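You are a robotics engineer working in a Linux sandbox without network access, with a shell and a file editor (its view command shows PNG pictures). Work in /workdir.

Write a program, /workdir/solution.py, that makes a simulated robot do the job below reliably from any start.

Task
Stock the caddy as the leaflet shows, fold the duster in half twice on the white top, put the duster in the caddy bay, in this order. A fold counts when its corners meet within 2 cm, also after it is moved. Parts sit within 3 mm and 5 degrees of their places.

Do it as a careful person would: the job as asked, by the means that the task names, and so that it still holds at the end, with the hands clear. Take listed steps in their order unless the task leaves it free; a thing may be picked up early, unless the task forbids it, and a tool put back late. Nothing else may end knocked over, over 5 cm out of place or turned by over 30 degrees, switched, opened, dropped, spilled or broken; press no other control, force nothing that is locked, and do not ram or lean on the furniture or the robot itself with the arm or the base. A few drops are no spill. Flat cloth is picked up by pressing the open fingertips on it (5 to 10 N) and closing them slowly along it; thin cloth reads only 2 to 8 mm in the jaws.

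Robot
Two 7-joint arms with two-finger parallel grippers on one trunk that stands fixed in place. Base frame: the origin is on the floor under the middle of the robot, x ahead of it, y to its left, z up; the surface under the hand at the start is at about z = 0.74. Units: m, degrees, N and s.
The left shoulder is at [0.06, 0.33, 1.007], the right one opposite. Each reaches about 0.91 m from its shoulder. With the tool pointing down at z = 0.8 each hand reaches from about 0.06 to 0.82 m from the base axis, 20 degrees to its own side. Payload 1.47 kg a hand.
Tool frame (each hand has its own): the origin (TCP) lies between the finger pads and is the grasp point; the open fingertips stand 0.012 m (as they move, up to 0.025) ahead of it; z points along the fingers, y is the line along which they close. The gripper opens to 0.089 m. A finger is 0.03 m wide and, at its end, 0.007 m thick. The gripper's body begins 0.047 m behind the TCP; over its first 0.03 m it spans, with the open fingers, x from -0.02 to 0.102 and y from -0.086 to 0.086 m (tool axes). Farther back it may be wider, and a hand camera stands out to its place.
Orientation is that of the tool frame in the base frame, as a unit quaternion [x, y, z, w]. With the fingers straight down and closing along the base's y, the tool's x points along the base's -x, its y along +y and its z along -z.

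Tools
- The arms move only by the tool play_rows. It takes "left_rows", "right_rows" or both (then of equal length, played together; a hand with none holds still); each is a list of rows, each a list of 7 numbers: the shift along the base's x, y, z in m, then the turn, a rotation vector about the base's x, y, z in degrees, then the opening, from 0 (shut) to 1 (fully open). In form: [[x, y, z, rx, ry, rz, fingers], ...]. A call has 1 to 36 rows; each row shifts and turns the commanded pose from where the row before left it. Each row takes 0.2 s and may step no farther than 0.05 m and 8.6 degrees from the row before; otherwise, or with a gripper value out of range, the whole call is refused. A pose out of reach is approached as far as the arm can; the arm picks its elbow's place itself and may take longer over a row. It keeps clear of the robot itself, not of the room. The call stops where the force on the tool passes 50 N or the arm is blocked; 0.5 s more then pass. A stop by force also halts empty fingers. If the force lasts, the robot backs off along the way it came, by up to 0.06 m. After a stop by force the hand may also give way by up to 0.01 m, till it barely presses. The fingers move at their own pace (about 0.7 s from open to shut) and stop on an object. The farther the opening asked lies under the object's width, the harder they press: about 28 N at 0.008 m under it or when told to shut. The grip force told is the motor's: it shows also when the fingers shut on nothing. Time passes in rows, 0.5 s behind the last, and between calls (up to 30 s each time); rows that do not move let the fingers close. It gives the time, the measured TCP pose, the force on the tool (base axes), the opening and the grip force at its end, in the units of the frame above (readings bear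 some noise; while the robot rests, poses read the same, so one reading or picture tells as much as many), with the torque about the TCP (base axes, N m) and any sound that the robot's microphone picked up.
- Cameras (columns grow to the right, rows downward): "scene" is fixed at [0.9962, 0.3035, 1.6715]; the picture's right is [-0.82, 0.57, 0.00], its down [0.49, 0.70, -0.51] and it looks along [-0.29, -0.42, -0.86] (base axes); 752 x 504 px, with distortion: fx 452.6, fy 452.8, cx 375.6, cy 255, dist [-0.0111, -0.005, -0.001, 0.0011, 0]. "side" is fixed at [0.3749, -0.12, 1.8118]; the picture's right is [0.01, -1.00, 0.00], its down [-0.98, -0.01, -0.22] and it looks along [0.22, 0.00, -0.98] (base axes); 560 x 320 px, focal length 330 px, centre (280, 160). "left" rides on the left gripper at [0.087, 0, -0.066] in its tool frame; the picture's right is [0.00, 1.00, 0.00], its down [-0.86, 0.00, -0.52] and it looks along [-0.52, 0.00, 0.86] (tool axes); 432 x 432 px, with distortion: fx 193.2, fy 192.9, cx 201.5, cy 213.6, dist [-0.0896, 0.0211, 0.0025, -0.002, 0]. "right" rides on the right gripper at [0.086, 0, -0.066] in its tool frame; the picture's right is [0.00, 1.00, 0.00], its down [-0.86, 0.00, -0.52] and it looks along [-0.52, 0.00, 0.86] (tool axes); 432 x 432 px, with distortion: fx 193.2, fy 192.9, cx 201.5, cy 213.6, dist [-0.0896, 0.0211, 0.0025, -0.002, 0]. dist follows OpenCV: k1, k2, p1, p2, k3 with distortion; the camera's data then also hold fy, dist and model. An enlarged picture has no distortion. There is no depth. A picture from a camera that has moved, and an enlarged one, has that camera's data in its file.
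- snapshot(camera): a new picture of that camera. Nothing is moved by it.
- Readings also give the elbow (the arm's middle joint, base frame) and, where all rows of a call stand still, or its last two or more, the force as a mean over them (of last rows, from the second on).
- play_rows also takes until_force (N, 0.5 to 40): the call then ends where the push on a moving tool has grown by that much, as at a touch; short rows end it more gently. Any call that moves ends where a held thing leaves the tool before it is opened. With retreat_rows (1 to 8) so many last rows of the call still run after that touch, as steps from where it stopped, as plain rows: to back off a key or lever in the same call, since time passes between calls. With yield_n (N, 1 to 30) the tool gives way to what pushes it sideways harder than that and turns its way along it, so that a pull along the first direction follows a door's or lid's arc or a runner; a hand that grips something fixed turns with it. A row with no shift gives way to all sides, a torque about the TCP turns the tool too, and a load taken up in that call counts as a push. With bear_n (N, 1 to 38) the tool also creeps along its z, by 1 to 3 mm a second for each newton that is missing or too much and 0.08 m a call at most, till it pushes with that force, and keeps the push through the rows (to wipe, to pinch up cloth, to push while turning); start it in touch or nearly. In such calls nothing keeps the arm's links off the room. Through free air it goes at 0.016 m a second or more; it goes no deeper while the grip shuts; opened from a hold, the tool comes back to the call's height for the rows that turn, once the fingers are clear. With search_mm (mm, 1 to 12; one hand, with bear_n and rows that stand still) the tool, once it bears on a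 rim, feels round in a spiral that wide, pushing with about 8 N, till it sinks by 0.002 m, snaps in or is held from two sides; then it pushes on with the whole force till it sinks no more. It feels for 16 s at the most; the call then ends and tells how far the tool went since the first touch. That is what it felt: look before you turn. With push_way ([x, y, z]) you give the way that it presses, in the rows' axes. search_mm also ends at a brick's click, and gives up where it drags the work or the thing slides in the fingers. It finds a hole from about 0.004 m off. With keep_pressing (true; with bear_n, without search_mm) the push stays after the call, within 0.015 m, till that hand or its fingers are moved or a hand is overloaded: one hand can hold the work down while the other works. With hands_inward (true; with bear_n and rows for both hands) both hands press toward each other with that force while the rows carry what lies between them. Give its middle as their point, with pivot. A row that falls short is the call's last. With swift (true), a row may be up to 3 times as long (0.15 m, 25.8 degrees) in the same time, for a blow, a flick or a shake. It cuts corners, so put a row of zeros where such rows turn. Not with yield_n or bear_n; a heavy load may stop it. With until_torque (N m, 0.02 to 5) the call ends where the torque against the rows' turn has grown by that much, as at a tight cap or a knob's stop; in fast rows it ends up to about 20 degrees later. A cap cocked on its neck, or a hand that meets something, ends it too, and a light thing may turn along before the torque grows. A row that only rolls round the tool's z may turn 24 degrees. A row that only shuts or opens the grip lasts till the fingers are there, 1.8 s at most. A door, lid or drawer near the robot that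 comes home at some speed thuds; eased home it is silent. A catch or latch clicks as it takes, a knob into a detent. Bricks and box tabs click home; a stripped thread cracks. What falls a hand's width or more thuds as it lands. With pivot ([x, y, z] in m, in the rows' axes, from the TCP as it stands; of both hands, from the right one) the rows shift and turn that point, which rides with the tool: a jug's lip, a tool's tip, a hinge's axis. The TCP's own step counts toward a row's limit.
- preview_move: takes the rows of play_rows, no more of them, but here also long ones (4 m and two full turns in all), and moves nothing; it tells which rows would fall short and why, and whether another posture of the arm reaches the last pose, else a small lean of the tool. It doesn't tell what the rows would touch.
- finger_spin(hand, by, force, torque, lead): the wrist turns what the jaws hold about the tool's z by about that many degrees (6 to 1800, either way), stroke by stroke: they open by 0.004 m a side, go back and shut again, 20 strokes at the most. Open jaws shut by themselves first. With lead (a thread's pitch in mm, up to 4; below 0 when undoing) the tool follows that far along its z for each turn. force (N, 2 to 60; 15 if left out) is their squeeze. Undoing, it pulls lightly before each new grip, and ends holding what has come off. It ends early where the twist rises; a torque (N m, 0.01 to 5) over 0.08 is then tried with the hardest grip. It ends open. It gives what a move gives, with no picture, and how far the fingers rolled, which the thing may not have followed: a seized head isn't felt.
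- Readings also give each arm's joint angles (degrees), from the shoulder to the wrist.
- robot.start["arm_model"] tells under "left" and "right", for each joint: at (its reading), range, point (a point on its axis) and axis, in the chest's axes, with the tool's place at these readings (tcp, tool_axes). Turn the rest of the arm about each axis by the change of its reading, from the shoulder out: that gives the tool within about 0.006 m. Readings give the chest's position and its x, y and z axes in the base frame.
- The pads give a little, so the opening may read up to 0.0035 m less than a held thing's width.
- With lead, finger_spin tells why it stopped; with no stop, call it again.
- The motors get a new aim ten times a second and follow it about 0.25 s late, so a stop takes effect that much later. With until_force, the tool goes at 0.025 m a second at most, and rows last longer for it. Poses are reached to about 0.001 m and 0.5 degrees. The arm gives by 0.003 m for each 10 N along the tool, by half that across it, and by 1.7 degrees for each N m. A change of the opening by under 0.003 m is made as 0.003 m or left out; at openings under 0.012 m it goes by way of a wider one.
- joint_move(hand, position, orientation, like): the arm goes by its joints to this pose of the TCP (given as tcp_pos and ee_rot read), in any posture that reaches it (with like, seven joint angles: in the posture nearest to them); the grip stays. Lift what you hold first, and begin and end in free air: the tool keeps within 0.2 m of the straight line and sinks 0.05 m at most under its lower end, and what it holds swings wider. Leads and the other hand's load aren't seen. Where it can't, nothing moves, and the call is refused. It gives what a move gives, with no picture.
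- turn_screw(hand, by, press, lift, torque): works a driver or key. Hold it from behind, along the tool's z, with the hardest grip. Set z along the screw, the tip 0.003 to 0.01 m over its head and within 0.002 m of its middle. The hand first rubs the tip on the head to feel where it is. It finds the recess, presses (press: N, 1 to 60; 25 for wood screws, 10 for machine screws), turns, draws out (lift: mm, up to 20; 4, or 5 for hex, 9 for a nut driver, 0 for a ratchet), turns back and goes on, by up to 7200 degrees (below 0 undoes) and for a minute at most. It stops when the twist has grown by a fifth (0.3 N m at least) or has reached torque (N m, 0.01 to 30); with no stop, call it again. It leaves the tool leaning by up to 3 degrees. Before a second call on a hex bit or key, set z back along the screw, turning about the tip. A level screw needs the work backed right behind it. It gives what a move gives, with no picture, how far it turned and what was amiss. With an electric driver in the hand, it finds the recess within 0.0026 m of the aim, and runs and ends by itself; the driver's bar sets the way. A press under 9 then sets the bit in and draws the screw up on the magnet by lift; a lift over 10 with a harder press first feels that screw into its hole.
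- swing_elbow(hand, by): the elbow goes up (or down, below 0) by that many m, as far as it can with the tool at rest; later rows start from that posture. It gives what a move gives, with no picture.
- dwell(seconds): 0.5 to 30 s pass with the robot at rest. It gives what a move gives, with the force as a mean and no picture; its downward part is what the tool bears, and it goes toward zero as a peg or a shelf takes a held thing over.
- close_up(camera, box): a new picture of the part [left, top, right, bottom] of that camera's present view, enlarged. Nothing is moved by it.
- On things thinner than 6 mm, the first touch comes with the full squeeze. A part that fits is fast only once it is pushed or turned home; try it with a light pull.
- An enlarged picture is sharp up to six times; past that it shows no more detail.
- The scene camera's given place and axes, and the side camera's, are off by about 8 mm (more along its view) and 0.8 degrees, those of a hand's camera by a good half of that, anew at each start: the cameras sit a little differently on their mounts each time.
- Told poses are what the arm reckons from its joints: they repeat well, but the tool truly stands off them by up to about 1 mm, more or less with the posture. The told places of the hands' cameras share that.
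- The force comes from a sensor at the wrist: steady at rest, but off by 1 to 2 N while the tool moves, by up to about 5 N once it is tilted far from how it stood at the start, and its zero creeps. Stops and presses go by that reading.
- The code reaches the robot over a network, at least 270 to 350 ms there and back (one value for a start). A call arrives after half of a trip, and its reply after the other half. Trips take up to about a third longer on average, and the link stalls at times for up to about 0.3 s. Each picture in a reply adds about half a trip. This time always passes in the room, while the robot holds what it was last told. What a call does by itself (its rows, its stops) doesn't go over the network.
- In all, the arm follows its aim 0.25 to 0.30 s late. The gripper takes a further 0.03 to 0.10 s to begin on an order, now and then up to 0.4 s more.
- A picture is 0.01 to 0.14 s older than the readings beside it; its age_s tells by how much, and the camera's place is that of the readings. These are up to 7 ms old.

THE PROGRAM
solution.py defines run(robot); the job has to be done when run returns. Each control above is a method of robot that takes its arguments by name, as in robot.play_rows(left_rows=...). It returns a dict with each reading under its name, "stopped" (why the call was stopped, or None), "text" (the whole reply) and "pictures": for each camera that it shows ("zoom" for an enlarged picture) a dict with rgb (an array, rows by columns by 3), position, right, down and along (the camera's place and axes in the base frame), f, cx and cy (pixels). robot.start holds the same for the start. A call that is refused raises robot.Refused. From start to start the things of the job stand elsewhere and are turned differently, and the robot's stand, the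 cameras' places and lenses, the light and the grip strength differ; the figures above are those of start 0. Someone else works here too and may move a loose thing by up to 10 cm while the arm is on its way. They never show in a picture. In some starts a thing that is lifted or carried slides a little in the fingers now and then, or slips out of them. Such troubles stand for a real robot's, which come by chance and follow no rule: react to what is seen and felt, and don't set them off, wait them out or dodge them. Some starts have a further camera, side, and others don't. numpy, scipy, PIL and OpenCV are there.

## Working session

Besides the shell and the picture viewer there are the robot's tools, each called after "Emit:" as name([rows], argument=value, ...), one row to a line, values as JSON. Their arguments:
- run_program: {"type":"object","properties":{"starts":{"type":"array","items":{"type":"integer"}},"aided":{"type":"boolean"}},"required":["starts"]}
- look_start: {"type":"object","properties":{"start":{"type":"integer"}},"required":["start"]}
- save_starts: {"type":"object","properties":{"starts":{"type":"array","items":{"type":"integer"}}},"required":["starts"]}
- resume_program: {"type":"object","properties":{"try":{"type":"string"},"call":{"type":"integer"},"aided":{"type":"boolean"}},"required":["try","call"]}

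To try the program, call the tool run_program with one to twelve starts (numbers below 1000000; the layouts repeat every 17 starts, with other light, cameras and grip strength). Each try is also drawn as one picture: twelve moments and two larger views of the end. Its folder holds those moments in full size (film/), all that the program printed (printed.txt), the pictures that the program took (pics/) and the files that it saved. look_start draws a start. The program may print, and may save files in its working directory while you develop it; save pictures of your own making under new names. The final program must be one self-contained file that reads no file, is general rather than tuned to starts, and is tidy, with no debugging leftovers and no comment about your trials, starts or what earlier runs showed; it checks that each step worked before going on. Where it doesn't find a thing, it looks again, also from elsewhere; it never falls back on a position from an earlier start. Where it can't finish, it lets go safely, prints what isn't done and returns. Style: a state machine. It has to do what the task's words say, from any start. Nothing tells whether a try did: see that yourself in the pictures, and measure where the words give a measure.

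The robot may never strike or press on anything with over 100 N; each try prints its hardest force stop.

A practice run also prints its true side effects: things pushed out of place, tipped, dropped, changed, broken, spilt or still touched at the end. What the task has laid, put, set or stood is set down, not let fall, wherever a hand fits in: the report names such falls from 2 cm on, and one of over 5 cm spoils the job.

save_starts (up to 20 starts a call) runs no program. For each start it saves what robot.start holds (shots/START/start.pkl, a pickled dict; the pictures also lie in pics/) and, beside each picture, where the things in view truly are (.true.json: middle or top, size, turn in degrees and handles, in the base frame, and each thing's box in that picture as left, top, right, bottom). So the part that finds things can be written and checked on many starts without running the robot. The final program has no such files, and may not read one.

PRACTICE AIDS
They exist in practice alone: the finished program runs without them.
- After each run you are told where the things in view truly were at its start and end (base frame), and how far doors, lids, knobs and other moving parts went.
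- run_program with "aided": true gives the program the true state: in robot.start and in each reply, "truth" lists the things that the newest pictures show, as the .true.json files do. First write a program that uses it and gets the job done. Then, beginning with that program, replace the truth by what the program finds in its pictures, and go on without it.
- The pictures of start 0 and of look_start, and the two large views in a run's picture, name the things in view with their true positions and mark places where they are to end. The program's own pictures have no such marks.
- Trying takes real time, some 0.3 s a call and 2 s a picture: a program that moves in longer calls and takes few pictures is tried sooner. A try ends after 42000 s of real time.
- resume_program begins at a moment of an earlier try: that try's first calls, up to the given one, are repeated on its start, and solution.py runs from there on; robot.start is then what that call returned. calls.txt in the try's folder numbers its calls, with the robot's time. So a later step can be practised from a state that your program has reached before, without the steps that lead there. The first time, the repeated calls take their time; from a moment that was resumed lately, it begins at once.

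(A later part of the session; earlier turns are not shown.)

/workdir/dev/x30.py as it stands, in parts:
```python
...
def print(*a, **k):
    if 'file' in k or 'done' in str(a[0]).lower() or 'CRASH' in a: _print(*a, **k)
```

Emit:
run_program(starts=[114,115,116,117,118,119,120,121,122,123,124,125])

```text
start 114: the program ran to its end; ended at 4973 s after 1843 calls; force stops 1, the hardest at 78 N; side effects: none; picture: runs/083_start114/film.png
truly, at the start (base frame, m): spare capacitor middle [0.626, -0.135, 0.766], turned -100.0 degrees; spare capacitor middle [0.628, -0.212, 0.766], turned -128.0 degrees; spare capacitor middle [0.555, -0.073, 0.766], turned -95.0 degrees; spare capacitor middle [0.648, -0.006, 0.766], turned -81.0 degrees; spare capacitor middle [0.695, -0.151, 0.766], turned -104.0 degrees; spare bearing middle [0.534, -0.127, 0.745], turned -100.0 degrees; spare bearing middle [0.745, -0.012, 0.745], turned -65.0 degrees; spare bearing middle [0.631, -0.071, 0.745], turned -94.0 degrees; rubber bobbin middle [0.561, -0.013, 0.753], turned -84.0 degrees; rubber bobbin middle [0.768, -0.165, 0.753], turned -124.0 degrees; duster middle [0.671, 0.211, 0.761], its own corners [[0.72, 0.25, 0.741], [0.786, 0.159, 0.742], [0.646, 0.246, 0.792], [0.588, 0.315, 0.744]], 22% lying open; white top top [0.845, -0.065, 0.74], turned -90.0 degrees; caddy bay top [0.649, -0.375, 0.746], turned -90.0 degrees
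truly, at the end (base frame, m): spare capacitor middle [0.856, -0.278, 0.772], turned -114.0 degrees; spare capacitor middle [0.857, -0.374, 0.772], turned -135.0 degrees; spare capacitor middle [0.857, -0.423, 0.772], turned -113.0 degrees; spare capacitor middle [0.857, -0.327, 0.772], turned -99.0 degrees; spare capacitor middle [0.857, -0.471, 0.772], turned -110.0 degrees; spare bearing middle [0.798, -0.278, 0.773], turned -110.0 degrees; spare bearing middle [0.799, -0.374, 0.773], turned -75.0 degrees; spare bearing middle [0.799, -0.326, 0.773], turned -108.0 degrees; rubber bobbin middle [0.798, -0.423, 0.781], turned -106.0 degrees; rubber bobbin middle [0.799, -0.47, 0.781], turned -133.0 degrees; duster middle [0.648, -0.372, 0.751], its own corners [[0.57, -0.443, 0.755], [0.567, -0.44, 0.753], [0.568, -0.443, 0.749], [0.569, -0.449, 0.747]], 25% lying open; white top top [0.845, -0.065, 0.74], turned -90.0 degrees; caddy bay top [0.649, -0.375, 0.746], turned -90.0 degrees; wooden caddy middle [0.71, -0.375, 0.769], turned -90.0 degrees
FOLD_TWICE: the fingers did not get hold of both layers
Done: the caddy is stocked and the duster lies folded in its bay.

start 115: the program ran to its end; ended at 1168 s after 495 calls; force stops 0; side effects: none; picture: runs/083_start115/film.png
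truly, at the start (base frame, m): spare capacitor middle [0.55, -0.203, 0.766], turned -97.0 degrees; spare capacitor middle [0.642, -0.153, 0.766], turned -94.0 degrees; spare capacitor middle [0.526, -0.056, 0.766], turned -86.0 degrees; spare capacitor middle [0.688, 0.065, 0.766], turned -92.0 degrees; spare capacitor middle [0.758, -0.186, 0.766], turned -87.0 degrees; spare bearing middle [0.572, -0.149, 0.745], turned -81.0 degrees; spare bearing middle [0.757, -0.111, 0.745], turned -69.0 degrees; spare bearing middle [0.651, -0.095, 0.745], turned -98.0 degrees; rubber bobbin middle [0.576, 0.038, 0.753], turned -71.0 degrees; rubber bobbin middle [0.697, -0.164, 0.753], turned -87.0 degrees; duster middle [0.671, 0.211, 0.761], its own corners [[0.72, 0.25, 0.741], [0.786, 0.159, 0.742], [0.646, 0.246, 0.792], [0.588, 0.315, 0.744]], 22% lying open; white top top [0.845, -0.065, 0.74], turned -90.0 degrees; caddy bay top [0.649, -0.375, 0.746], turned -90.0 degrees
truly, at the end (base frame, m): spare capacitor middle [0.857, -0.471, 0.772], turned -107.0 degrees; spare capacitor middle [0.857, -0.423, 0.772], turned -101.0 degrees; spare capacitor middle [0.857, -0.278, 0.772], turned -102.0 degrees; spare capacitor middle [0.857, -0.374, 0.772], turned -109.0 degrees; spare capacitor middle [0.857, -0.327, 0.772], turned -94.0 degrees; spare bearing middle [0.799, -0.278, 0.773], turned -91.0 degrees; spare bearing middle [0.798, -0.375, 0.773], turned -76.0 degrees; spare bearing middle [0.799, -0.327, 0.773], turned -108.0 degrees; rubber bobbin middle [0.799, -0.47, 0.781], turned 17.0 degrees; rubber bobbin middle [0.798, -0.422, 0.781], turned -101.0 degrees; duster middle [0.644, -0.373, 0.75], its own corners [[0.561, -0.439, 0.749], [0.561, -0.441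, 0.747], [0.561, -0.44, 0.759], [0.56, -0.438, 0.755]], 26% lying open; white top top [0.845, -0.065, 0.74], turned -90.0 degrees; caddy bay top [0.65, -0.375, 0.746], turned -90.0 degrees; wooden caddy middle [0.71, -0.375, 0.769], turned -90.0 degrees
STOCK: something slipped out of the fingers
Done: the caddy is stocked and the duster lies folded in its bay.

start 116: the program ran to its end; ended at 3241 s after 1242 calls; force stops 0; side effects: none; picture: runs/083_start116/film.png
truly, at the start (base frame, m): spare capacitor middle [0.552, -0.203, 0.766], turned -100.0 degrees; spare capacitor middle [0.628, -0.201, 0.766], turned -102.0 degrees; spare capacitor middle [0.653, -0.119, 0.766], turned -87.0 degrees; spare capacitor middle [0.656, 0.033, 0.766], turned -95.0 degrees; spare capacitor middle [0.713, -0.129, 0.766], turned -98.0 degrees; spare bearing middle [0.582, -0.145, 0.745], turned -76.0 degrees; spare bearing middle [0.719, -0.061, 0.745], turned -113.0 degrees; spare bearing middle [0.657, -0.068, 0.745], turned -64.0 degrees; rubber bobbin middle [0.568, -0.008, 0.753], turned -118.0 degrees; rubber bobbin middle [0.698, -0.202, 0.753], turned -98.0 degrees; duster middle [0.671, 0.211, 0.761], its own corners [[0.72, 0.25, 0.741], [0.786, 0.159, 0.742], [0.646, 0.246, 0.792], [0.588, 0.315, 0.744]], 22% lying open; white top top [0.845, -0.065, 0.74], turned -90.0 degrees; caddy bay top [0.649, -0.375, 0.746], turned -90.0 degrees
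truly, at the end (base frame, m): spare capacitor middle [0.856, -0.471, 0.772], turned -110.0 degrees; spare capacitor middle [0.856, -0.326, 0.772], turned -111.0 degrees; spare capacitor middle [0.856, -0.424, 0.772], turned -102.0 degrees; spare capacitor middle [0.857, -0.279, 0.772], turned -112.0 degrees; spare capacitor middle [0.857, -0.375, 0.772], turned -104.0 degrees; spare bearing middle [0.797, -0.279, 0.773], turned -86.0 degrees; spare bearing middle [0.798, -0.327, 0.773], turned -125.0 degrees; spare bearing middle [0.798, -0.375, 0.773], turned -76.0 degrees; rubber bobbin middle [0.798, -0.471, 0.781], turned -135.0 degrees; rubber bobbin middle [0.798, -0.422, 0.781], turned -106.0 degrees; duster middle [0.655, -0.374, 0.749], its own corners [[0.573, -0.449, 0.75], [0.571, -0.446, 0.749], [0.577, -0.448, 0.747], [0.577, -0.444, 0.752]], 26% lying open; white top top [0.845, -0.065, 0.74], turned -90.0 degrees; caddy bay top [0.649, -0.375, 0.746], turned -90.0 degrees; wooden caddy middle [0.71, -0.375, 0.769], turned -90.0 degrees
STOCK: the fingers did not close on the part
FOLD_ONCE: something slipped out of the fingers
FOLD_TWICE: the fingers did not get hold of both layers
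Done: the caddy is stocked and the duster lies folded in its bay.

start 117: the program ran to its end; ended at 4230 s after 1529 calls; force stops 0; side effects: none; picture: runs/083_start117/film.png
truly, at the start (base frame, m): spare capacitor middle [0.549, -0.18, 0.766], turned -81.0 degrees; spare capacitor middle [0.623, -0.212, 0.766], turned -97.0 degrees; spare capacitor middle [0.572, -0.08, 0.766], turned -71.0 degrees; spare capacitor middle [0.648, -0.065, 0.766], turned -79.0 degrees; spare capacitor middle [0.717, -0.15, 0.766], turned -108.0 degrees; spare bearing middle [0.539, -0.13, 0.745], turned -90.0 degrees; spare bearing middle [0.646, -0.133, 0.745], turned -81.0 degrees; spare bearing middle [0.736, 0.015, 0.745], turned -97.0 degrees; rubber bobbin middle [0.547, -0.019, 0.753], turned -89.0 degrees; rubber bobbin middle [0.784, -0.167, 0.753], turned -115.0 degrees; duster middle [0.671, 0.211, 0.761], its own corners [[0.72, 0.25, 0.741], [0.786, 0.159, 0.742], [0.646, 0.246, 0.792], [0.588, 0.315, 0.744]], 22% lying open; white top top [0.845, -0.065, 0.74], turned -90.0 degrees; caddy bay top [0.649, -0.375, 0.746], turned -90.0 degrees; wooden caddy middle [0.71, -0.375, 0.769], turned -90.0 degrees
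truly, at the end (base frame, m): spare capacitor middle [0.857, -0.327, 0.772], turned -89.0 degrees; spare capacitor middle [0.857, -0.279, 0.772], turned -103.0 degrees; spare capacitor middle [0.857, -0.375, 0.772], turned -82.0 degrees; spare capacitor middle [0.857, -0.423, 0.772], turned -94.0 degrees; spare capacitor middle [0.857, -0.471, 0.772], turned -116.0 degrees; spare bearing middle [0.799, -0.327, 0.773], turned -103.0 degrees; spare bearing middle [0.799, -0.278, 0.773], turned -89.0 degrees; spare bearing middle [0.799, -0.375, 0.773], turned -108.0 degrees; rubber bobbin middle [0.799, -0.422, 0.781], turned -105.0 degrees; rubber bobbin middle [0.799, -0.471, 0.781], turned -123.0 degrees; duster middle [0.651, -0.372, 0.75], its own corners [[0.572, -0.447, 0.753], [0.566, -0.442, 0.753], [0.564, -0.448, 0.747], [0.577, -0.453, 0.748]], 26% lying open; white top top [0.845, -0.065, 0.74], turned -90.0 degrees; caddy bay top [0.65, -0.375, 0.746], turned -90.0 degrees; wooden caddy middle [0.71, -0.375, 0.769], turned -90.0 degrees
CHECK_BAY: the duster slipped out of the fingers
FOLD_TWICE: the fingers did not get hold of both layers
FOLD_TWICE: the fingers did not get hold of both layers
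Done: the caddy is stocked and the duster lies folded in its bay.

start 118: the program ran to its end; ended at 772 s after 359 calls; force stops 0; side effects: none; picture: runs/083_start118/film.png
truly, at the start (base frame, m): spare capacitor middle [0.656, -0.096, 0.766], turned -75.0 degrees; spare capacitor middle [0.649, -0.203, 0.766], turned -90.0 degrees; spare capacitor middle [0.693, -0.012, 0.766], turned -108.0 degrees; spare capacitor middle [0.675, 0.042, 0.766], turned -58.0 degrees; spare capacitor middle [0.707, -0.139, 0.766], turned -62.0 degrees; spare bearing middle [0.555, -0.141, 0.745], turned -88.0 degrees; spare bearing middle [0.62, -0.151, 0.745], turned -77.0 degrees; spare bearing middle [0.719, -0.071, 0.745], turned -111.0 degrees; rubber bobbin middle [0.588, -0.086, 0.753], turned -58.0 degrees; rubber bobbin middle [0.81, -0.178, 0.753], turned -115.0 degrees; duster middle [0.671, 0.211, 0.761], its own corners [[0.72, 0.25, 0.741], [0.786, 0.159, 0.742], [0.646, 0.246, 0.792], [0.588, 0.315, 0.744]], 22% lying open; white top top [0.845, -0.065, 0.74], turned -90.0 degrees; caddy bay top [0.649, -0.375, 0.746], turned -90.0 degrees
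truly, at the end (base frame, m): spare capacitor middle [0.857, -0.326, 0.772], turned -84.0 degrees; spare capacitor middle [0.857, -0.374, 0.772], turned -98.0 degrees; spare capacitor middle [0.857, -0.423, 0.772], turned -120.0 degrees; spare capacitor middle [0.857, -0.278, 0.772], turned -75.0 degrees; spare capacitor middle [0.856, -0.47, 0.772], turned -68.0 degrees; spare bearing middle [0.798, -0.278, 0.773], turned -100.0 degrees; spare bearing middle [0.798, -0.374, 0.773], turned -76.0 degrees; spare bearing middle [0.798, -0.326, 0.773], turned -123.0 degrees; rubber bobbin middle [0.799, -0.47, 0.781], turned -73.0 degrees; rubber bobbin middle [0.798, -0.423, 0.781], turned -123.0 degrees; duster middle [0.647, -0.373, 0.751], its own corners [[0.561, -0.435, 0.754], [0.562, -0.439, 0.75], [0.563, -0.442, 0.76], [0.561, -0.437, 0.757]], 26% lying open; white top top [0.845, -0.065, 0.74], turned -90.0 degrees; caddy bay top [0.65, -0.374, 0.746], turned -90.0 degrees; wooden caddy middle [0.71, -0.374, 0.769], turned -90.0 degrees
STOCK: something slipped out of the fingers
Done: the caddy is stocked and the duster lies folded in its bay.

start 119: the program ran to its end; ended at 1975 s after 765 calls; force stops 0; side effects: none; picture: runs/083_start119/film.png
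truly, at the start (base frame, m): spare capacitor middle [0.53, -0.204, 0.766], turned -77.0 degrees; spare capacitor middle [0.597, -0.179, 0.766], turned -100.0 degrees; spare capacitor middle [0.543, -0.076, 0.766], turned -68.0 degrees; spare capacitor middle [0.641, 0.015, 0.766], turned -92.0 degrees; spare capacitor middle [0.717, -0.109, 0.766], turned -126.0 degrees; spare bearing middle [0.538, -0.142, 0.745], turned -66.0 degrees; spare bearing middle [0.692, -0.05, 0.745], turned -89.0 degrees; spare bearing middle [0.626, -0.114, 0.745], turned -80.0 degrees; rubber bobbin middle [0.56, -0.011, 0.753], turned -83.0 degrees; rubber bobbin middle [0.682, -0.19, 0.753], turned -89.0 degrees; duster middle [0.671, 0.211, 0.761], its own corners [[0.72, 0.25, 0.741], [0.786, 0.159, 0.742], [0.646, 0.246, 0.792], [0.588, 0.315, 0.744]], 22% lying open; white top top [0.845, -0.065, 0.74], turned -90.0 degrees; caddy bay top [0.649, -0.375, 0.746], turned -90.0 degrees
truly, at the end (base frame, m): spare capacitor middle [0.857, -0.471, 0.772], turned -82.0 degrees; spare capacitor middle [0.857, -0.423, 0.772], turned -106.0 degrees; spare capacitor middle [0.857, -0.326, 0.772], turned -82.0 degrees; spare capacitor middle [0.857, -0.375, 0.772], turned -108.0 degrees; spare capacitor middle [0.857, -0.279, 0.772], turned -134.0 degrees; spare bearing middle [0.798, -0.326, 0.773], turned -77.0 degrees; spare bearing middle [0.798, -0.374, 0.773], turned -103.0 degrees; spare bearing middle [0.799, -0.279, 0.773], turned -91.0 degrees; rubber bobbin middle [0.799, -0.422, 0.781], turned -103.0 degrees; rubber bobbin middle [0.799, -0.47, 0.781], turned -97.0 degrees; duster middle [0.644, -0.375, 0.75], its own corners [[0.549, -0.441, 0.747], [0.564, -0.449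, 0.748], [0.561, -0.444, 0.753], [0.552, -0.436, 0.755]], 26% lying open; white top top [0.845, -0.065, 0.74], turned -90.0 degrees; caddy bay top [0.65, -0.375, 0.746], turned -90.0 degrees; wooden caddy middle [0.71, -0.375, 0.769], turned -90.0 degrees
STOCK: a part was no longer where it had been seen
Done: the caddy is stocked and the duster lies folded in its bay.

start 120: the program ran to its end; ended at 5342 s after 1945 calls; force stops 0; side effects: none; picture: runs/083_start120/film.png
truly, at the start (base frame, m): spare capacitor middle [0.579, -0.215, 0.766], turned -86.0 degrees; spare capacitor middle [0.614, -0.169, 0.766], turned -72.0 degrees; spare capacitor middle [0.562, -0.079, 0.766], turned -84.0 degrees; spare capacitor middle [0.717, 0.067, 0.766], turned -66.0 degrees; spare capacitor middle [0.699, -0.122, 0.766], turned -102.0 degrees; spare bearing middle [0.687, -0.037, 0.745], turned -79.0 degrees; spare bearing middle [0.759, -0.164, 0.745], turned -69.0 degrees; spare bearing middle [0.75, 0.007, 0.745], turned -61.0 degrees; rubber bobbin middle [0.647, 0.057, 0.753], turned -66.0 degrees; rubber bobbin middle [0.703, -0.19, 0.753], turned -94.0 degrees; duster middle [0.671, 0.211, 0.761], its own corners [[0.72, 0.25, 0.741], [0.786, 0.159, 0.742], [0.646, 0.246, 0.792], [0.588, 0.315, 0.744]], 22% lying open; white top top [0.845, -0.065, 0.74], turned -90.0 degrees; caddy bay top [0.649, -0.375, 0.746], turned -90.0 degrees
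truly, at the end (base frame, m): spare capacitor middle [0.857, -0.471, 0.772], turned -85.0 degrees; spare capacitor middle [0.857, -0.423, 0.772], turned -78.0 degrees; spare capacitor middle [0.857, -0.374, 0.772], turned -95.0 degrees; spare capacitor middle [0.857, -0.278, 0.772], turned -83.0 degrees; spare capacitor middle [0.857, -0.326, 0.772], turned -111.0 degrees; spare bearing middle [0.799, -0.326, 0.773], turned -89.0 degrees; spare bearing middle [0.799, -0.278, 0.773], turned -76.0 degrees; spare bearing middle [0.799, -0.375, 0.773], turned -70.0 degrees; rubber bobbin middle [0.799, -0.471, 0.781], turned -84.0 degrees; rubber bobbin middle [0.799, -0.422, 0.781], turned -103.0 degrees; duster middle [0.655, -0.371, 0.75], its own corners [[0.576, -0.446, 0.761], [0.583, -0.451, 0.749], [0.571, -0.445, 0.749], [0.572, -0.443, 0.75]], 26% lying open; white top top [0.845, -0.065, 0.74], turned -90.0 degrees; caddy bay top [0.65, -0.375, 0.746], turned -90.0 degrees; wooden caddy middle [0.71, -0.375, 0.769], turned -90.0 degrees
STOCK: a part was no longer where it had been seen
FOLD_TWICE: the fingers did not get hold of both layers
OPEN_OUT: the duster slipped out of the fingers
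OPEN_OUT: the duster slipped out of the fingers
FOLD_TWICE: the fingers did not get hold of both layers
Done: the caddy is stocked and the duster lies folded in its bay.

start 121: the program ran to its end; ended at 8491 s after 3152 calls; force stops 0; side effects: none; picture: runs/083_start121/film.png
truly, at the start (base frame, m): spare capacitor middle [0.63, -0.081, 0.766], turned -117.0 degrees; spare capacitor middle [0.622, -0.154, 0.766], turned -89.0 degrees; spare capacitor middle [0.704, -0.001, 0.766], turned -84.0 degrees; spare capacitor middle [0.651, 0.044, 0.766], turned -57.0 degrees; spare capacitor middle [0.758, -0.216, 0.766], turned -73.0 degrees; spare bearing middle [0.546, -0.13, 0.745], turned -67.0 degrees; spare bearing middle [0.695, -0.066, 0.745], turned -104.0 degrees; spare bearing middle [0.767, -0.116, 0.745], turned -64.0 degrees; rubber bobbin middle [0.574, -0.046, 0.753], turned -102.0 degrees; rubber bobbin middle [0.702, -0.204, 0.753], turned -101.0 degrees; duster middle [0.671, 0.211, 0.761], its own corners [[0.72, 0.25, 0.741], [0.786, 0.159, 0.742], [0.646, 0.246, 0.792], [0.588, 0.315, 0.744]], 22% lying open; white top top [0.845, -0.065, 0.74], turned -90.0 degrees; caddy bay top [0.649, -0.375, 0.746], turned -90.0 degrees
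truly, at the end (base frame, m): spare capacitor middle [0.857, -0.424, 0.772], turned -132.0 degrees; spare capacitor middle [0.857, -0.28, 0.772], turned -97.0 degrees; spare capacitor middle [0.857, -0.328, 0.772], turned -99.0 degrees; spare capacitor middle [0.857, -0.376, 0.772], turned -75.0 degrees; spare capacitor middle [0.857, -0.472, 0.772], turned -73.0 degrees; spare bearing middle [0.799, -0.327, 0.773], turned -80.0 degrees; spare bearing middle [0.799, -0.376, 0.773], turned -117.0 degrees; spare bearing middle [0.799, -0.279, 0.773], turned -73.0 degrees; rubber bobbin middle [0.798, -0.423, 0.781], turned -118.0 degrees; rubber bobbin middle [0.798, -0.472, 0.781], turned -105.0 degrees; duster middle [0.654, -0.371, 0.75], its own corners [[0.575, -0.444, 0.757], [0.57, -0.441, 0.757], [0.569, -0.444, 0.748], [0.58, -0.449, 0.747]], 27% lying open; white top top [0.845, -0.065, 0.74], turned -90.0 degrees; caddy bay top [0.649, -0.375, 0.746], turned -90.0 degrees; wooden caddy middle [0.71, -0.375, 0.769], turned -90.0 degrees
FOLD_ONCE: a pose was not reached
FOLD_ONCE: something slipped out of the fingers
FOLD_TWICE: the duster does not lie as it was seen
FOLD_TWICE: the duster does not lie as it was seen
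FOLD_TWICE: the duster does not lie as it was seen
FOLD_TWICE: the fingers did not get hold of both layers
FOLD_TWICE: the fingers did not get hold of both layers
FOLD_TWICE: the fingers did not get hold of both layers
FOLD_ONCE: the duster slipped out of the fingers
STOW: the fingers did not get hold of all layers
Done: the caddy is stocked and the duster lies folded in its bay.

start 122: the program ran to its end; ended at 6275 s after 2368 calls; force stops 2, the hardest at 65 N; side effects: none; picture: runs/083_start122/film.png
truly, at the start (base frame, m): spare capacitor middle [0.548, -0.193, 0.766], turned -87.0 degrees; spare capacitor middle [0.653, -0.166, 0.766], turned -114.0 degrees; spare capacitor middle [0.678, 0.064, 0.766], turned -128.0 degrees; spare capacitor middle [0.766, -0.102, 0.766], turned -54.0 degrees; spare capacitor middle [0.764, -0.191, 0.766], turned -120.0 degrees; spare bearing middle [0.706, -0.071, 0.745], turned -85.0 degrees; spare bearing middle [0.596, -0.124, 0.745], turned -72.0 degrees; spare bearing middle [0.54, -0.128, 0.745], turned -92.0 degrees; rubber bobbin middle [0.624, -0.019, 0.753], turned -110.0 degrees; rubber bobbin middle [0.822, -0.156, 0.753], turned -71.0 degrees; duster middle [0.671, 0.211, 0.761], its own corners [[0.72, 0.25, 0.741], [0.786, 0.159, 0.742], [0.646, 0.246, 0.792], [0.588, 0.315, 0.744]], 22% lying open; white top top [0.845, -0.065, 0.74], turned -90.0 degrees; caddy bay top [0.649, -0.375, 0.746], turned -90.0 degrees; wooden caddy middle [0.71, -0.375, 0.769], turned -90.0 degrees
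truly, at the end (base frame, m): spare capacitor middle [0.857, -0.423, 0.772], turned -120.0 degrees; spare capacitor middle [0.857, -0.375, 0.772], turned -120.0 degrees; spare capacitor middle [0.857, -0.47, 0.772], turned -150.0 degrees; spare capacitor middle [0.857, -0.326, 0.772], turned -63.0 degrees; spare capacitor middle [0.857, -0.278, 0.772], turned -127.0 degrees; spare bearing middle [0.798, -0.326, 0.773], turned -102.0 degrees; spare bearing middle [0.798, -0.278, 0.773], turned -78.0 degrees; spare bearing middle [0.798, -0.374, 0.773], turned -105.0 degrees; rubber bobbin middle [0.798, -0.422, 0.781], turned -127.0 degrees; rubber bobbin middle [0.799, -0.47, 0.781], turned -78.0 degrees; duster middle [0.651, -0.373, 0.753], its own corners [[0.57, -0.439, 0.752], [0.59, -0.452, 0.75], [0.573, -0.447, 0.747], [0.574, -0.443, 0.749]], 25% lying open; white top top [0.845, -0.065, 0.74], turned -90.0 degrees; caddy bay top [0.65, -0.375, 0.746], turned -90.0 degrees; wooden caddy middle [0.71, -0.375, 0.769], turned -90.0 degrees
STOCK: something slipped out of the fingers
STOCK: something slipped out of the fingers
STOW: the fingers did not get hold of all layers
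STOW: the fingers did not get hold of all layers
FOLD_ONCE: something slipped out of the fingers
FOLD_TWICE: the fingers did not get hold of both layers
FOLD_TWICE: the fingers did not get hold of both layers
STOW: the fingers did not get hold of all layers
Done: the caddy is stocked and the duster lies folded in its bay.

start 123: the program ran to its end; ended at 945 s after 442 calls; force stops 0; side effects: none; picture: runs/083_start123/film.png
truly, at the start (base frame, m): spare capacitor middle [0.636, -0.142, 0.766], turned -112.0 degrees; spare capacitor middle [0.608, -0.211, 0.766], turned -108.0 degrees; spare capacitor middle [0.57, -0.075, 0.766], turned -87.0 degrees; spare capacitor middle [0.752, -0.113, 0.766], turned -59.0 degrees; spare capacitor middle [0.695, -0.098, 0.766], turned -87.0 degrees; spare bearing middle [0.571, -0.146, 0.745], turned -111.0 degrees; spare bearing middle [0.701, -0.045, 0.745], turned -53.0 degrees; spare bearing middle [0.632, -0.068, 0.745], turned -124.0 degrees; rubber bobbin middle [0.562, 0.015, 0.753], turned -125.0 degrees; rubber bobbin middle [0.689, -0.184, 0.753], turned -107.0 degrees; duster middle [0.671, 0.211, 0.761], its own corners [[0.72, 0.25, 0.741], [0.786, 0.159, 0.742], [0.646, 0.246, 0.792], [0.588, 0.315, 0.744]], 22% lying open; white top top [0.845, -0.065, 0.74], turned -90.0 degrees; caddy bay top [0.649, -0.375, 0.746], turned -90.0 degrees
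truly, at the end (base frame, m): spare capacitor middle [0.857, -0.327, 0.772], turned -120.0 degrees; spare capacitor middle [0.857, -0.472, 0.772], turned -100.0 degrees; spare capacitor middle [0.857, -0.424, 0.772], turned -100.0 degrees; spare capacitor middle [0.857, -0.376, 0.772], turned -67.0 degrees; spare capacitor middle [0.857, -0.279, 0.772], turned -98.0 degrees; spare bearing middle [0.799, -0.279, 0.773], turned -122.0 degrees; spare bearing middle [0.799, -0.327, 0.773], turned -71.0 degrees; spare bearing middle [0.799, -0.375, 0.773], turned -133.0 degrees; rubber bobbin middle [0.799, -0.422, 0.781], turned -144.0 degrees; rubber bobbin middle [0.8, -0.472, 0.781], turned -114.0 degrees; duster middle [0.648, -0.375, 0.751], its own corners [[0.566, -0.441, 0.749], [0.562, -0.441, 0.747], [0.566, -0.443, 0.754], [0.565, -0.442, 0.752]], 26% lying open; white top top [0.845, -0.065, 0.74], turned -90.0 degrees; caddy bay top [0.65, -0.376, 0.746], turned -90.0 degrees; wooden caddy middle [0.711, -0.376, 0.769], turned -90.0 degrees
STOCK: a capacitor would not go into its place
STOCK: something slipped out of the fingers
Done: the caddy is stocked and the duster lies folded in its bay.

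start 124: the program ran to its end; ended at 5725 s after 2107 calls; force stops 0; side effects: none; picture: runs/083_start124/film.png
truly, at the start (base frame, m): spare capacitor middle [0.654, -0.118, 0.766], turned -117.0 degrees; spare capacitor middle [0.648, -0.212, 0.766], turned -85.0 degrees; spare capacitor middle [0.63, -0.054, 0.766], turned -76.0 degrees; spare capacitor middle [0.628, 0.006, 0.766], turned -57.0 degrees; spare capacitor middle [0.737, -0.125, 0.766], turned -104.0 degrees; spare bearing middle [0.551, -0.143, 0.745], turned -98.0 degrees; spare bearing middle [0.732, -0.071, 0.745], turned -122.0 degrees; spare bearing middle [0.752, -0.188, 0.745], turned -77.0 degrees; rubber bobbin middle [0.566, -0.075, 0.753], turned -108.0 degrees; rubber bobbin middle [0.785, -0.1, 0.753], turned -90.0 degrees; duster middle [0.671, 0.211, 0.761], its own corners [[0.72, 0.25, 0.741], [0.786, 0.159, 0.742], [0.646, 0.246, 0.792], [0.588, 0.315, 0.744]], 22% lying open; white top top [0.845, -0.065, 0.74], turned -90.0 degrees; caddy bay top [0.649, -0.375, 0.746], turned -90.0 degrees; wooden caddy middle [0.71, -0.375, 0.769], turned -90.0 degrees
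truly, at the end (base frame, m): spare capacitor middle [0.857, -0.279, 0.772], turned -127.0 degrees; spare capacitor middle [0.857, -0.375, 0.772], turned -91.0 degrees; spare capacitor middle [0.857, -0.47, 0.772], turned -85.0 degrees; spare capacitor middle [0.857, -0.326, 0.772], turned -73.0 degrees; spare capacitor middle [0.857, -0.423, 0.772], turned -111.0 degrees; spare bearing middle [0.799, -0.278, 0.773], turned -108.0 degrees; spare bearing middle [0.799, -0.326, 0.773], turned -134.0 degrees; spare bearing middle [0.799, -0.374, 0.773], turned -82.0 degrees; rubber bobbin middle [0.799, -0.47, 0.781], turned -119.0 degrees; rubber bobbin middle [0.798, -0.422, 0.781], turned -104.0 degrees; duster middle [0.655, -0.375, 0.75], its own corners [[0.578, -0.448, 0.756], [0.573, -0.443, 0.749], [0.57, -0.447, 0.747], [0.578, -0.454, 0.748]], 26% lying open; white top top [0.845, -0.065, 0.74], turned -90.0 degrees; caddy bay top [0.65, -0.375, 0.746], turned -90.0 degrees; wooden caddy middle [0.71, -0.375, 0.769], turned -90.0 degrees
FOLD_TWICE: the fingers did not get hold of both layers
CHECK_FOLD: the fingers did not get hold of the duster
Done: the caddy is stocked and the duster lies folded in its bay.

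start 125: the program ran to its end; ended at 1050 s after 451 calls; force stops 0; side effects: none; picture: runs/083_start125/film.png
truly, at the start (base frame, m): spare capacitor middle [0.542, -0.207, 0.766], turned -85.0 degrees; spare capacitor middle [0.588, -0.213, 0.766], turned -94.0 degrees; spare capacitor middle [0.668, -0.069, 0.766], turned -91.0 degrees; spare capacitor middle [0.686, 0.042, 0.766], turned -109.0 degrees; spare capacitor middle [0.692, -0.143, 0.766], turned -90.0 degrees; spare bearing middle [0.584, -0.136, 0.745], turned -94.0 degrees; spare bearing middle [0.642, -0.127, 0.745], turned -71.0 degrees; spare bearing middle [0.702, -0.014, 0.745], turned -74.0 degrees; rubber bobbin middle [0.587, -0.027, 0.753], turned -70.0 degrees; rubber bobbin middle [0.656, -0.2, 0.753], turned -76.0 degrees; duster middle [0.671, 0.211, 0.761], its own corners [[0.72, 0.25, 0.741], [0.786, 0.159, 0.742], [0.646, 0.246, 0.792], [0.588, 0.315, 0.744]], 22% lying open; white top top [0.845, -0.065, 0.74], turned -90.0 degrees; caddy bay top [0.649, -0.375, 0.746], turned -90.0 degrees; wooden caddy middle [0.71, -0.375, 0.769], turned -90.0 degrees
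truly, at the end (base frame, m): spare capacitor middle [0.857, -0.471, 0.772], turned -95.0 degrees; spare capacitor middle [0.857, -0.327, 0.772], turned -101.0 degrees; spare capacitor middle [0.857, -0.423, 0.772], turned -104.0 degrees; spare capacitor middle [0.857, -0.279, 0.772], turned -125.0 degrees; spare capacitor middle [0.857, -0.374, 0.772], turned -98.0 degrees; spare bearing middle [0.798, -0.278, 0.773], turned -105.0 degrees; spare bearing middle [0.799, -0.327, 0.773], turned -79.0 degrees; spare bearing middle [0.799, -0.375, 0.773], turned -85.0 degrees; rubber bobbin middle [0.798, -0.47, 0.781], turned -82.0 degrees; rubber bobbin middle [0.798, -0.422, 0.781], turned -84.0 degrees; duster middle [0.649, -0.371, 0.75], its own corners [[0.567, -0.441, 0.748], [0.566, -0.439, 0.749], [0.568, -0.441, 0.75], [0.571, -0.449, 0.747]], 26% lying open; white top top [0.845, -0.065, 0.74], turned -90.0 degrees; caddy bay top [0.65, -0.375, 0.746], turned -90.0 degrees; wooden caddy middle [0.71, -0.375, 0.769], turned -90.0 degrees
STOCK: the fingers did not close on the part
Done: the caddy is stocked and the duster lies folded in its bay.
```

```bash
cd /workdir; python3 - <<'E'
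import numpy as np, itertools
C={114:[[0.57, -0.443, 0.755], [0.567, -0.44, 0.753], [0.568, -0.443, 0.749], [0.569, -0.449, 0.747]],
115:[[0.561, -0.439, 0.749], [0.561, -0.441, 0.747], [0.561, -0.44, 0.759], [0.56, -0.438, 0.755]],
116:[[0.573, -0.449, 0.75], [0.571, -0.446, 0.749], [0.577, -0.448, 0.747], [0.577, -0.444, 0.752]],
117:[[0.572, -0.447, 0.753], [0.566, -0.442, 0.753], [0.564, -0.448, 0.747], [0.577, -0.453, 0.748]],
118:[[0.561, -0.435, 0.754], [0.562, -0.439, 0.75], [0.563, -0.442, 0.76], [0.561, -0.437, 0.757]],
119:[[0.549, -0.441, 0.747], [0.564, -0.449, 0.748], [0.561, -0.444, 0.753], [0.552, -0.436, 0.755]],
120:[[0.576, -0.446, 0.761], [0.583, -0.451, 0.749], [0.571, -0.445, 0.749], [0.572, -0.443, 0.75]],
121:[[0.575, -0.444, 0.757], [0.57, -0.441, 0.757], [0.569, -0.444, 0.748], [0.58, -0.449, 0.747]],
122:[[0.57, -0.439, 0.752], [0.59, -0.452, 0.75], [0.573, -0.447, 0.747], [0.574, -0.443, 0.749]],
123:[[0.566, -0.441, 0.749], [0.562, -0.441, 0.747], [0.566, -0.443, 0.754], [0.565, -0.442, 0.752]],
124:[[0.578, -0.448, 0.756], [0.573, -0.443, 0.749], [0.57, -0.447, 0.747], [0.578, -0.454, 0.748]],
125:[[0.567, -0.441, 0.748], [0.566, -0.439, 0.749], [0.568, -0.441, 0.75], [0.571, -0.449, 0.747]]}
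for k,c in C.items():
    c=np.array(c); print(k, round(1000*max(np.linalg.norm(a-b) for a,b in itertools.combinations(c,2)),1))
E
ls runs/083_start114 runs/083_start122; grep -n -i -E 'force|stopp' runs/083_start114/calls.txt | grep -v -E 'until_force' | head; head -5 runs/083_start114/calls.txt
```

```text
114 11.0
115 12.0
116 7.0
117 16.3
118 10.5
119 19.0
120 14.8
121 16.2
122 23.9
123 8.3
124 12.1
125 11.4
runs/083_start114:
calls.txt
film
film.png
pics
printed.txt
solution.py

runs/083_start122:
calls.txt
film
film.png
pics
printed.txt
solution.py
1 4.0 s joint_move
2 5.3 s play_rows
3 5.6 s snapshot
4 7.8 s joint_move
5 11.6 s joint_move
```

```bash
cd /workdir; for s in 114 122; do echo == $s; awk 'NF>4' runs/083_start$s/calls.txt | cut -d' ' -f4- | sort | uniq -c | sort -rn | head; ls runs/083_start$s/pics | head -4; ls runs/083_start$s/pics | wc -l; ls runs/083_start$s/film; done; cat runs/083_start114/pics/$(ls runs/083_start114/pics | grep json | sed -n 20p); cat dev/an5.py
```

```text
== 114
000_left.json
000_left.png
000_right.json
000_right.png
688
00_0s.png
01_105s.png
02_215s.png
03_537s.png
04_828s.png
05_1264s.png
06_1734s.png
07_2493s.png
08_2916s.png
09_3599s.png
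10_4201s.png
11_4973s.png
== 122
000_left.json
000_left.png
000_right.json
000_right.png
896
00_0s.png
01_98s.png
02_251s.png
03_625s.png
04_957s.png
05_1453s.png
06_2331s.png
07_2869s.png
08_3530s.png
09_4338s.png
10_5337s.png
11_6275s.png
{"position": [0.6371, -0.0095, 0.9545], "right": [0.2418, -0.9703, -0.0054], "down": [-0.9702, -0.2418, 0.0187], "along": [-0.0195, 0.0007, -0.9998], "f": 410.6, "cx": 217.2, "cy": 242.9, "age_s": 0.043}from off import *
def jp(f,white=None,m=np.zeros(6)):
    p=json.load(open(f[:-3]+'json')); p['rgb']=cv2.imread(f)[:,:,::-1]; return View(p,0.0889,white,m)
def replay(run):
    Z=sorted(glob.glob(run+'/pics/*zoom.png'),key=lambda f:int(os.path.basename(f).split('_')[0]))
    W={s:jp(sorted(glob.glob(run+f'/pics/0??_{s}.png'))[1]).white for s in SIDES}
    c,m,s=fit_caddy([jp(f,W['right']) for f in Z[:6]],Caddy([0.857,-0.375,0.768],0),np.zeros(6),True,reaches=(0.014,0.01,0.005,0.0025,0.0015))
    box=None
    for f in Z[50:]:
        p=json.load(open(f[:-3]+'json')); n=os.path.basename(f).split('_')[0]
        if p['position'][2]>1.07:
            bay=p['position'][1]<-0.3
            o=Outline([jp(f,W['right'],m)],0.752 if bay else 0.743); box=None
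            if not o.area: continue
            a=o.area/SQUARE**2
            if not bay and 0.22<a<0.29: o=Outline(o.views,0.746)
            if 0.22<a<0.29 or 0.45<a<0.52:
                b=o.box(); w=SQUARE if a>0.4 else SQUARE/2
                if np.abs(b.size-[SQUARE/2,w]).max()<0.011 and b.lack<0.03 and abs(b.yaw)<12:
                    box=b; print('\n',n,'BAY' if bay else 'F1' if a>0.4 else 'F2','%d,%d/%d,%d l%d'%tuple(1e3*np.r_[b.size,b.outer,b.lack]+.5),'' if o.smooth() else 'rough',end=' '); continue
            print('%d'%(10*a),end='')
        elif box and p['along'][2]>-0.97:
            aside=1 if p['position'][1]>0.1 else -1
            first,second=heading(box.yaw),-aside*heading(box.yaw+90)
            corner=at_height(box.middle-(box.size[0]*first+box.size[1]*second)/2,0.748 if bay else 0.742)
            v=jp(f,W['left']) if aside>0 else jp(f,W['right'],m)
            print('C(%.0f,%.0f)'%tuple(1e3*corner_spread(v,corner,first,second)),end=' ')
if __name__=='__main__':
    for r in sys.argv[1:]:
        print('\n==',r,end=' '); replay('/workdir/runs/'+r)
```

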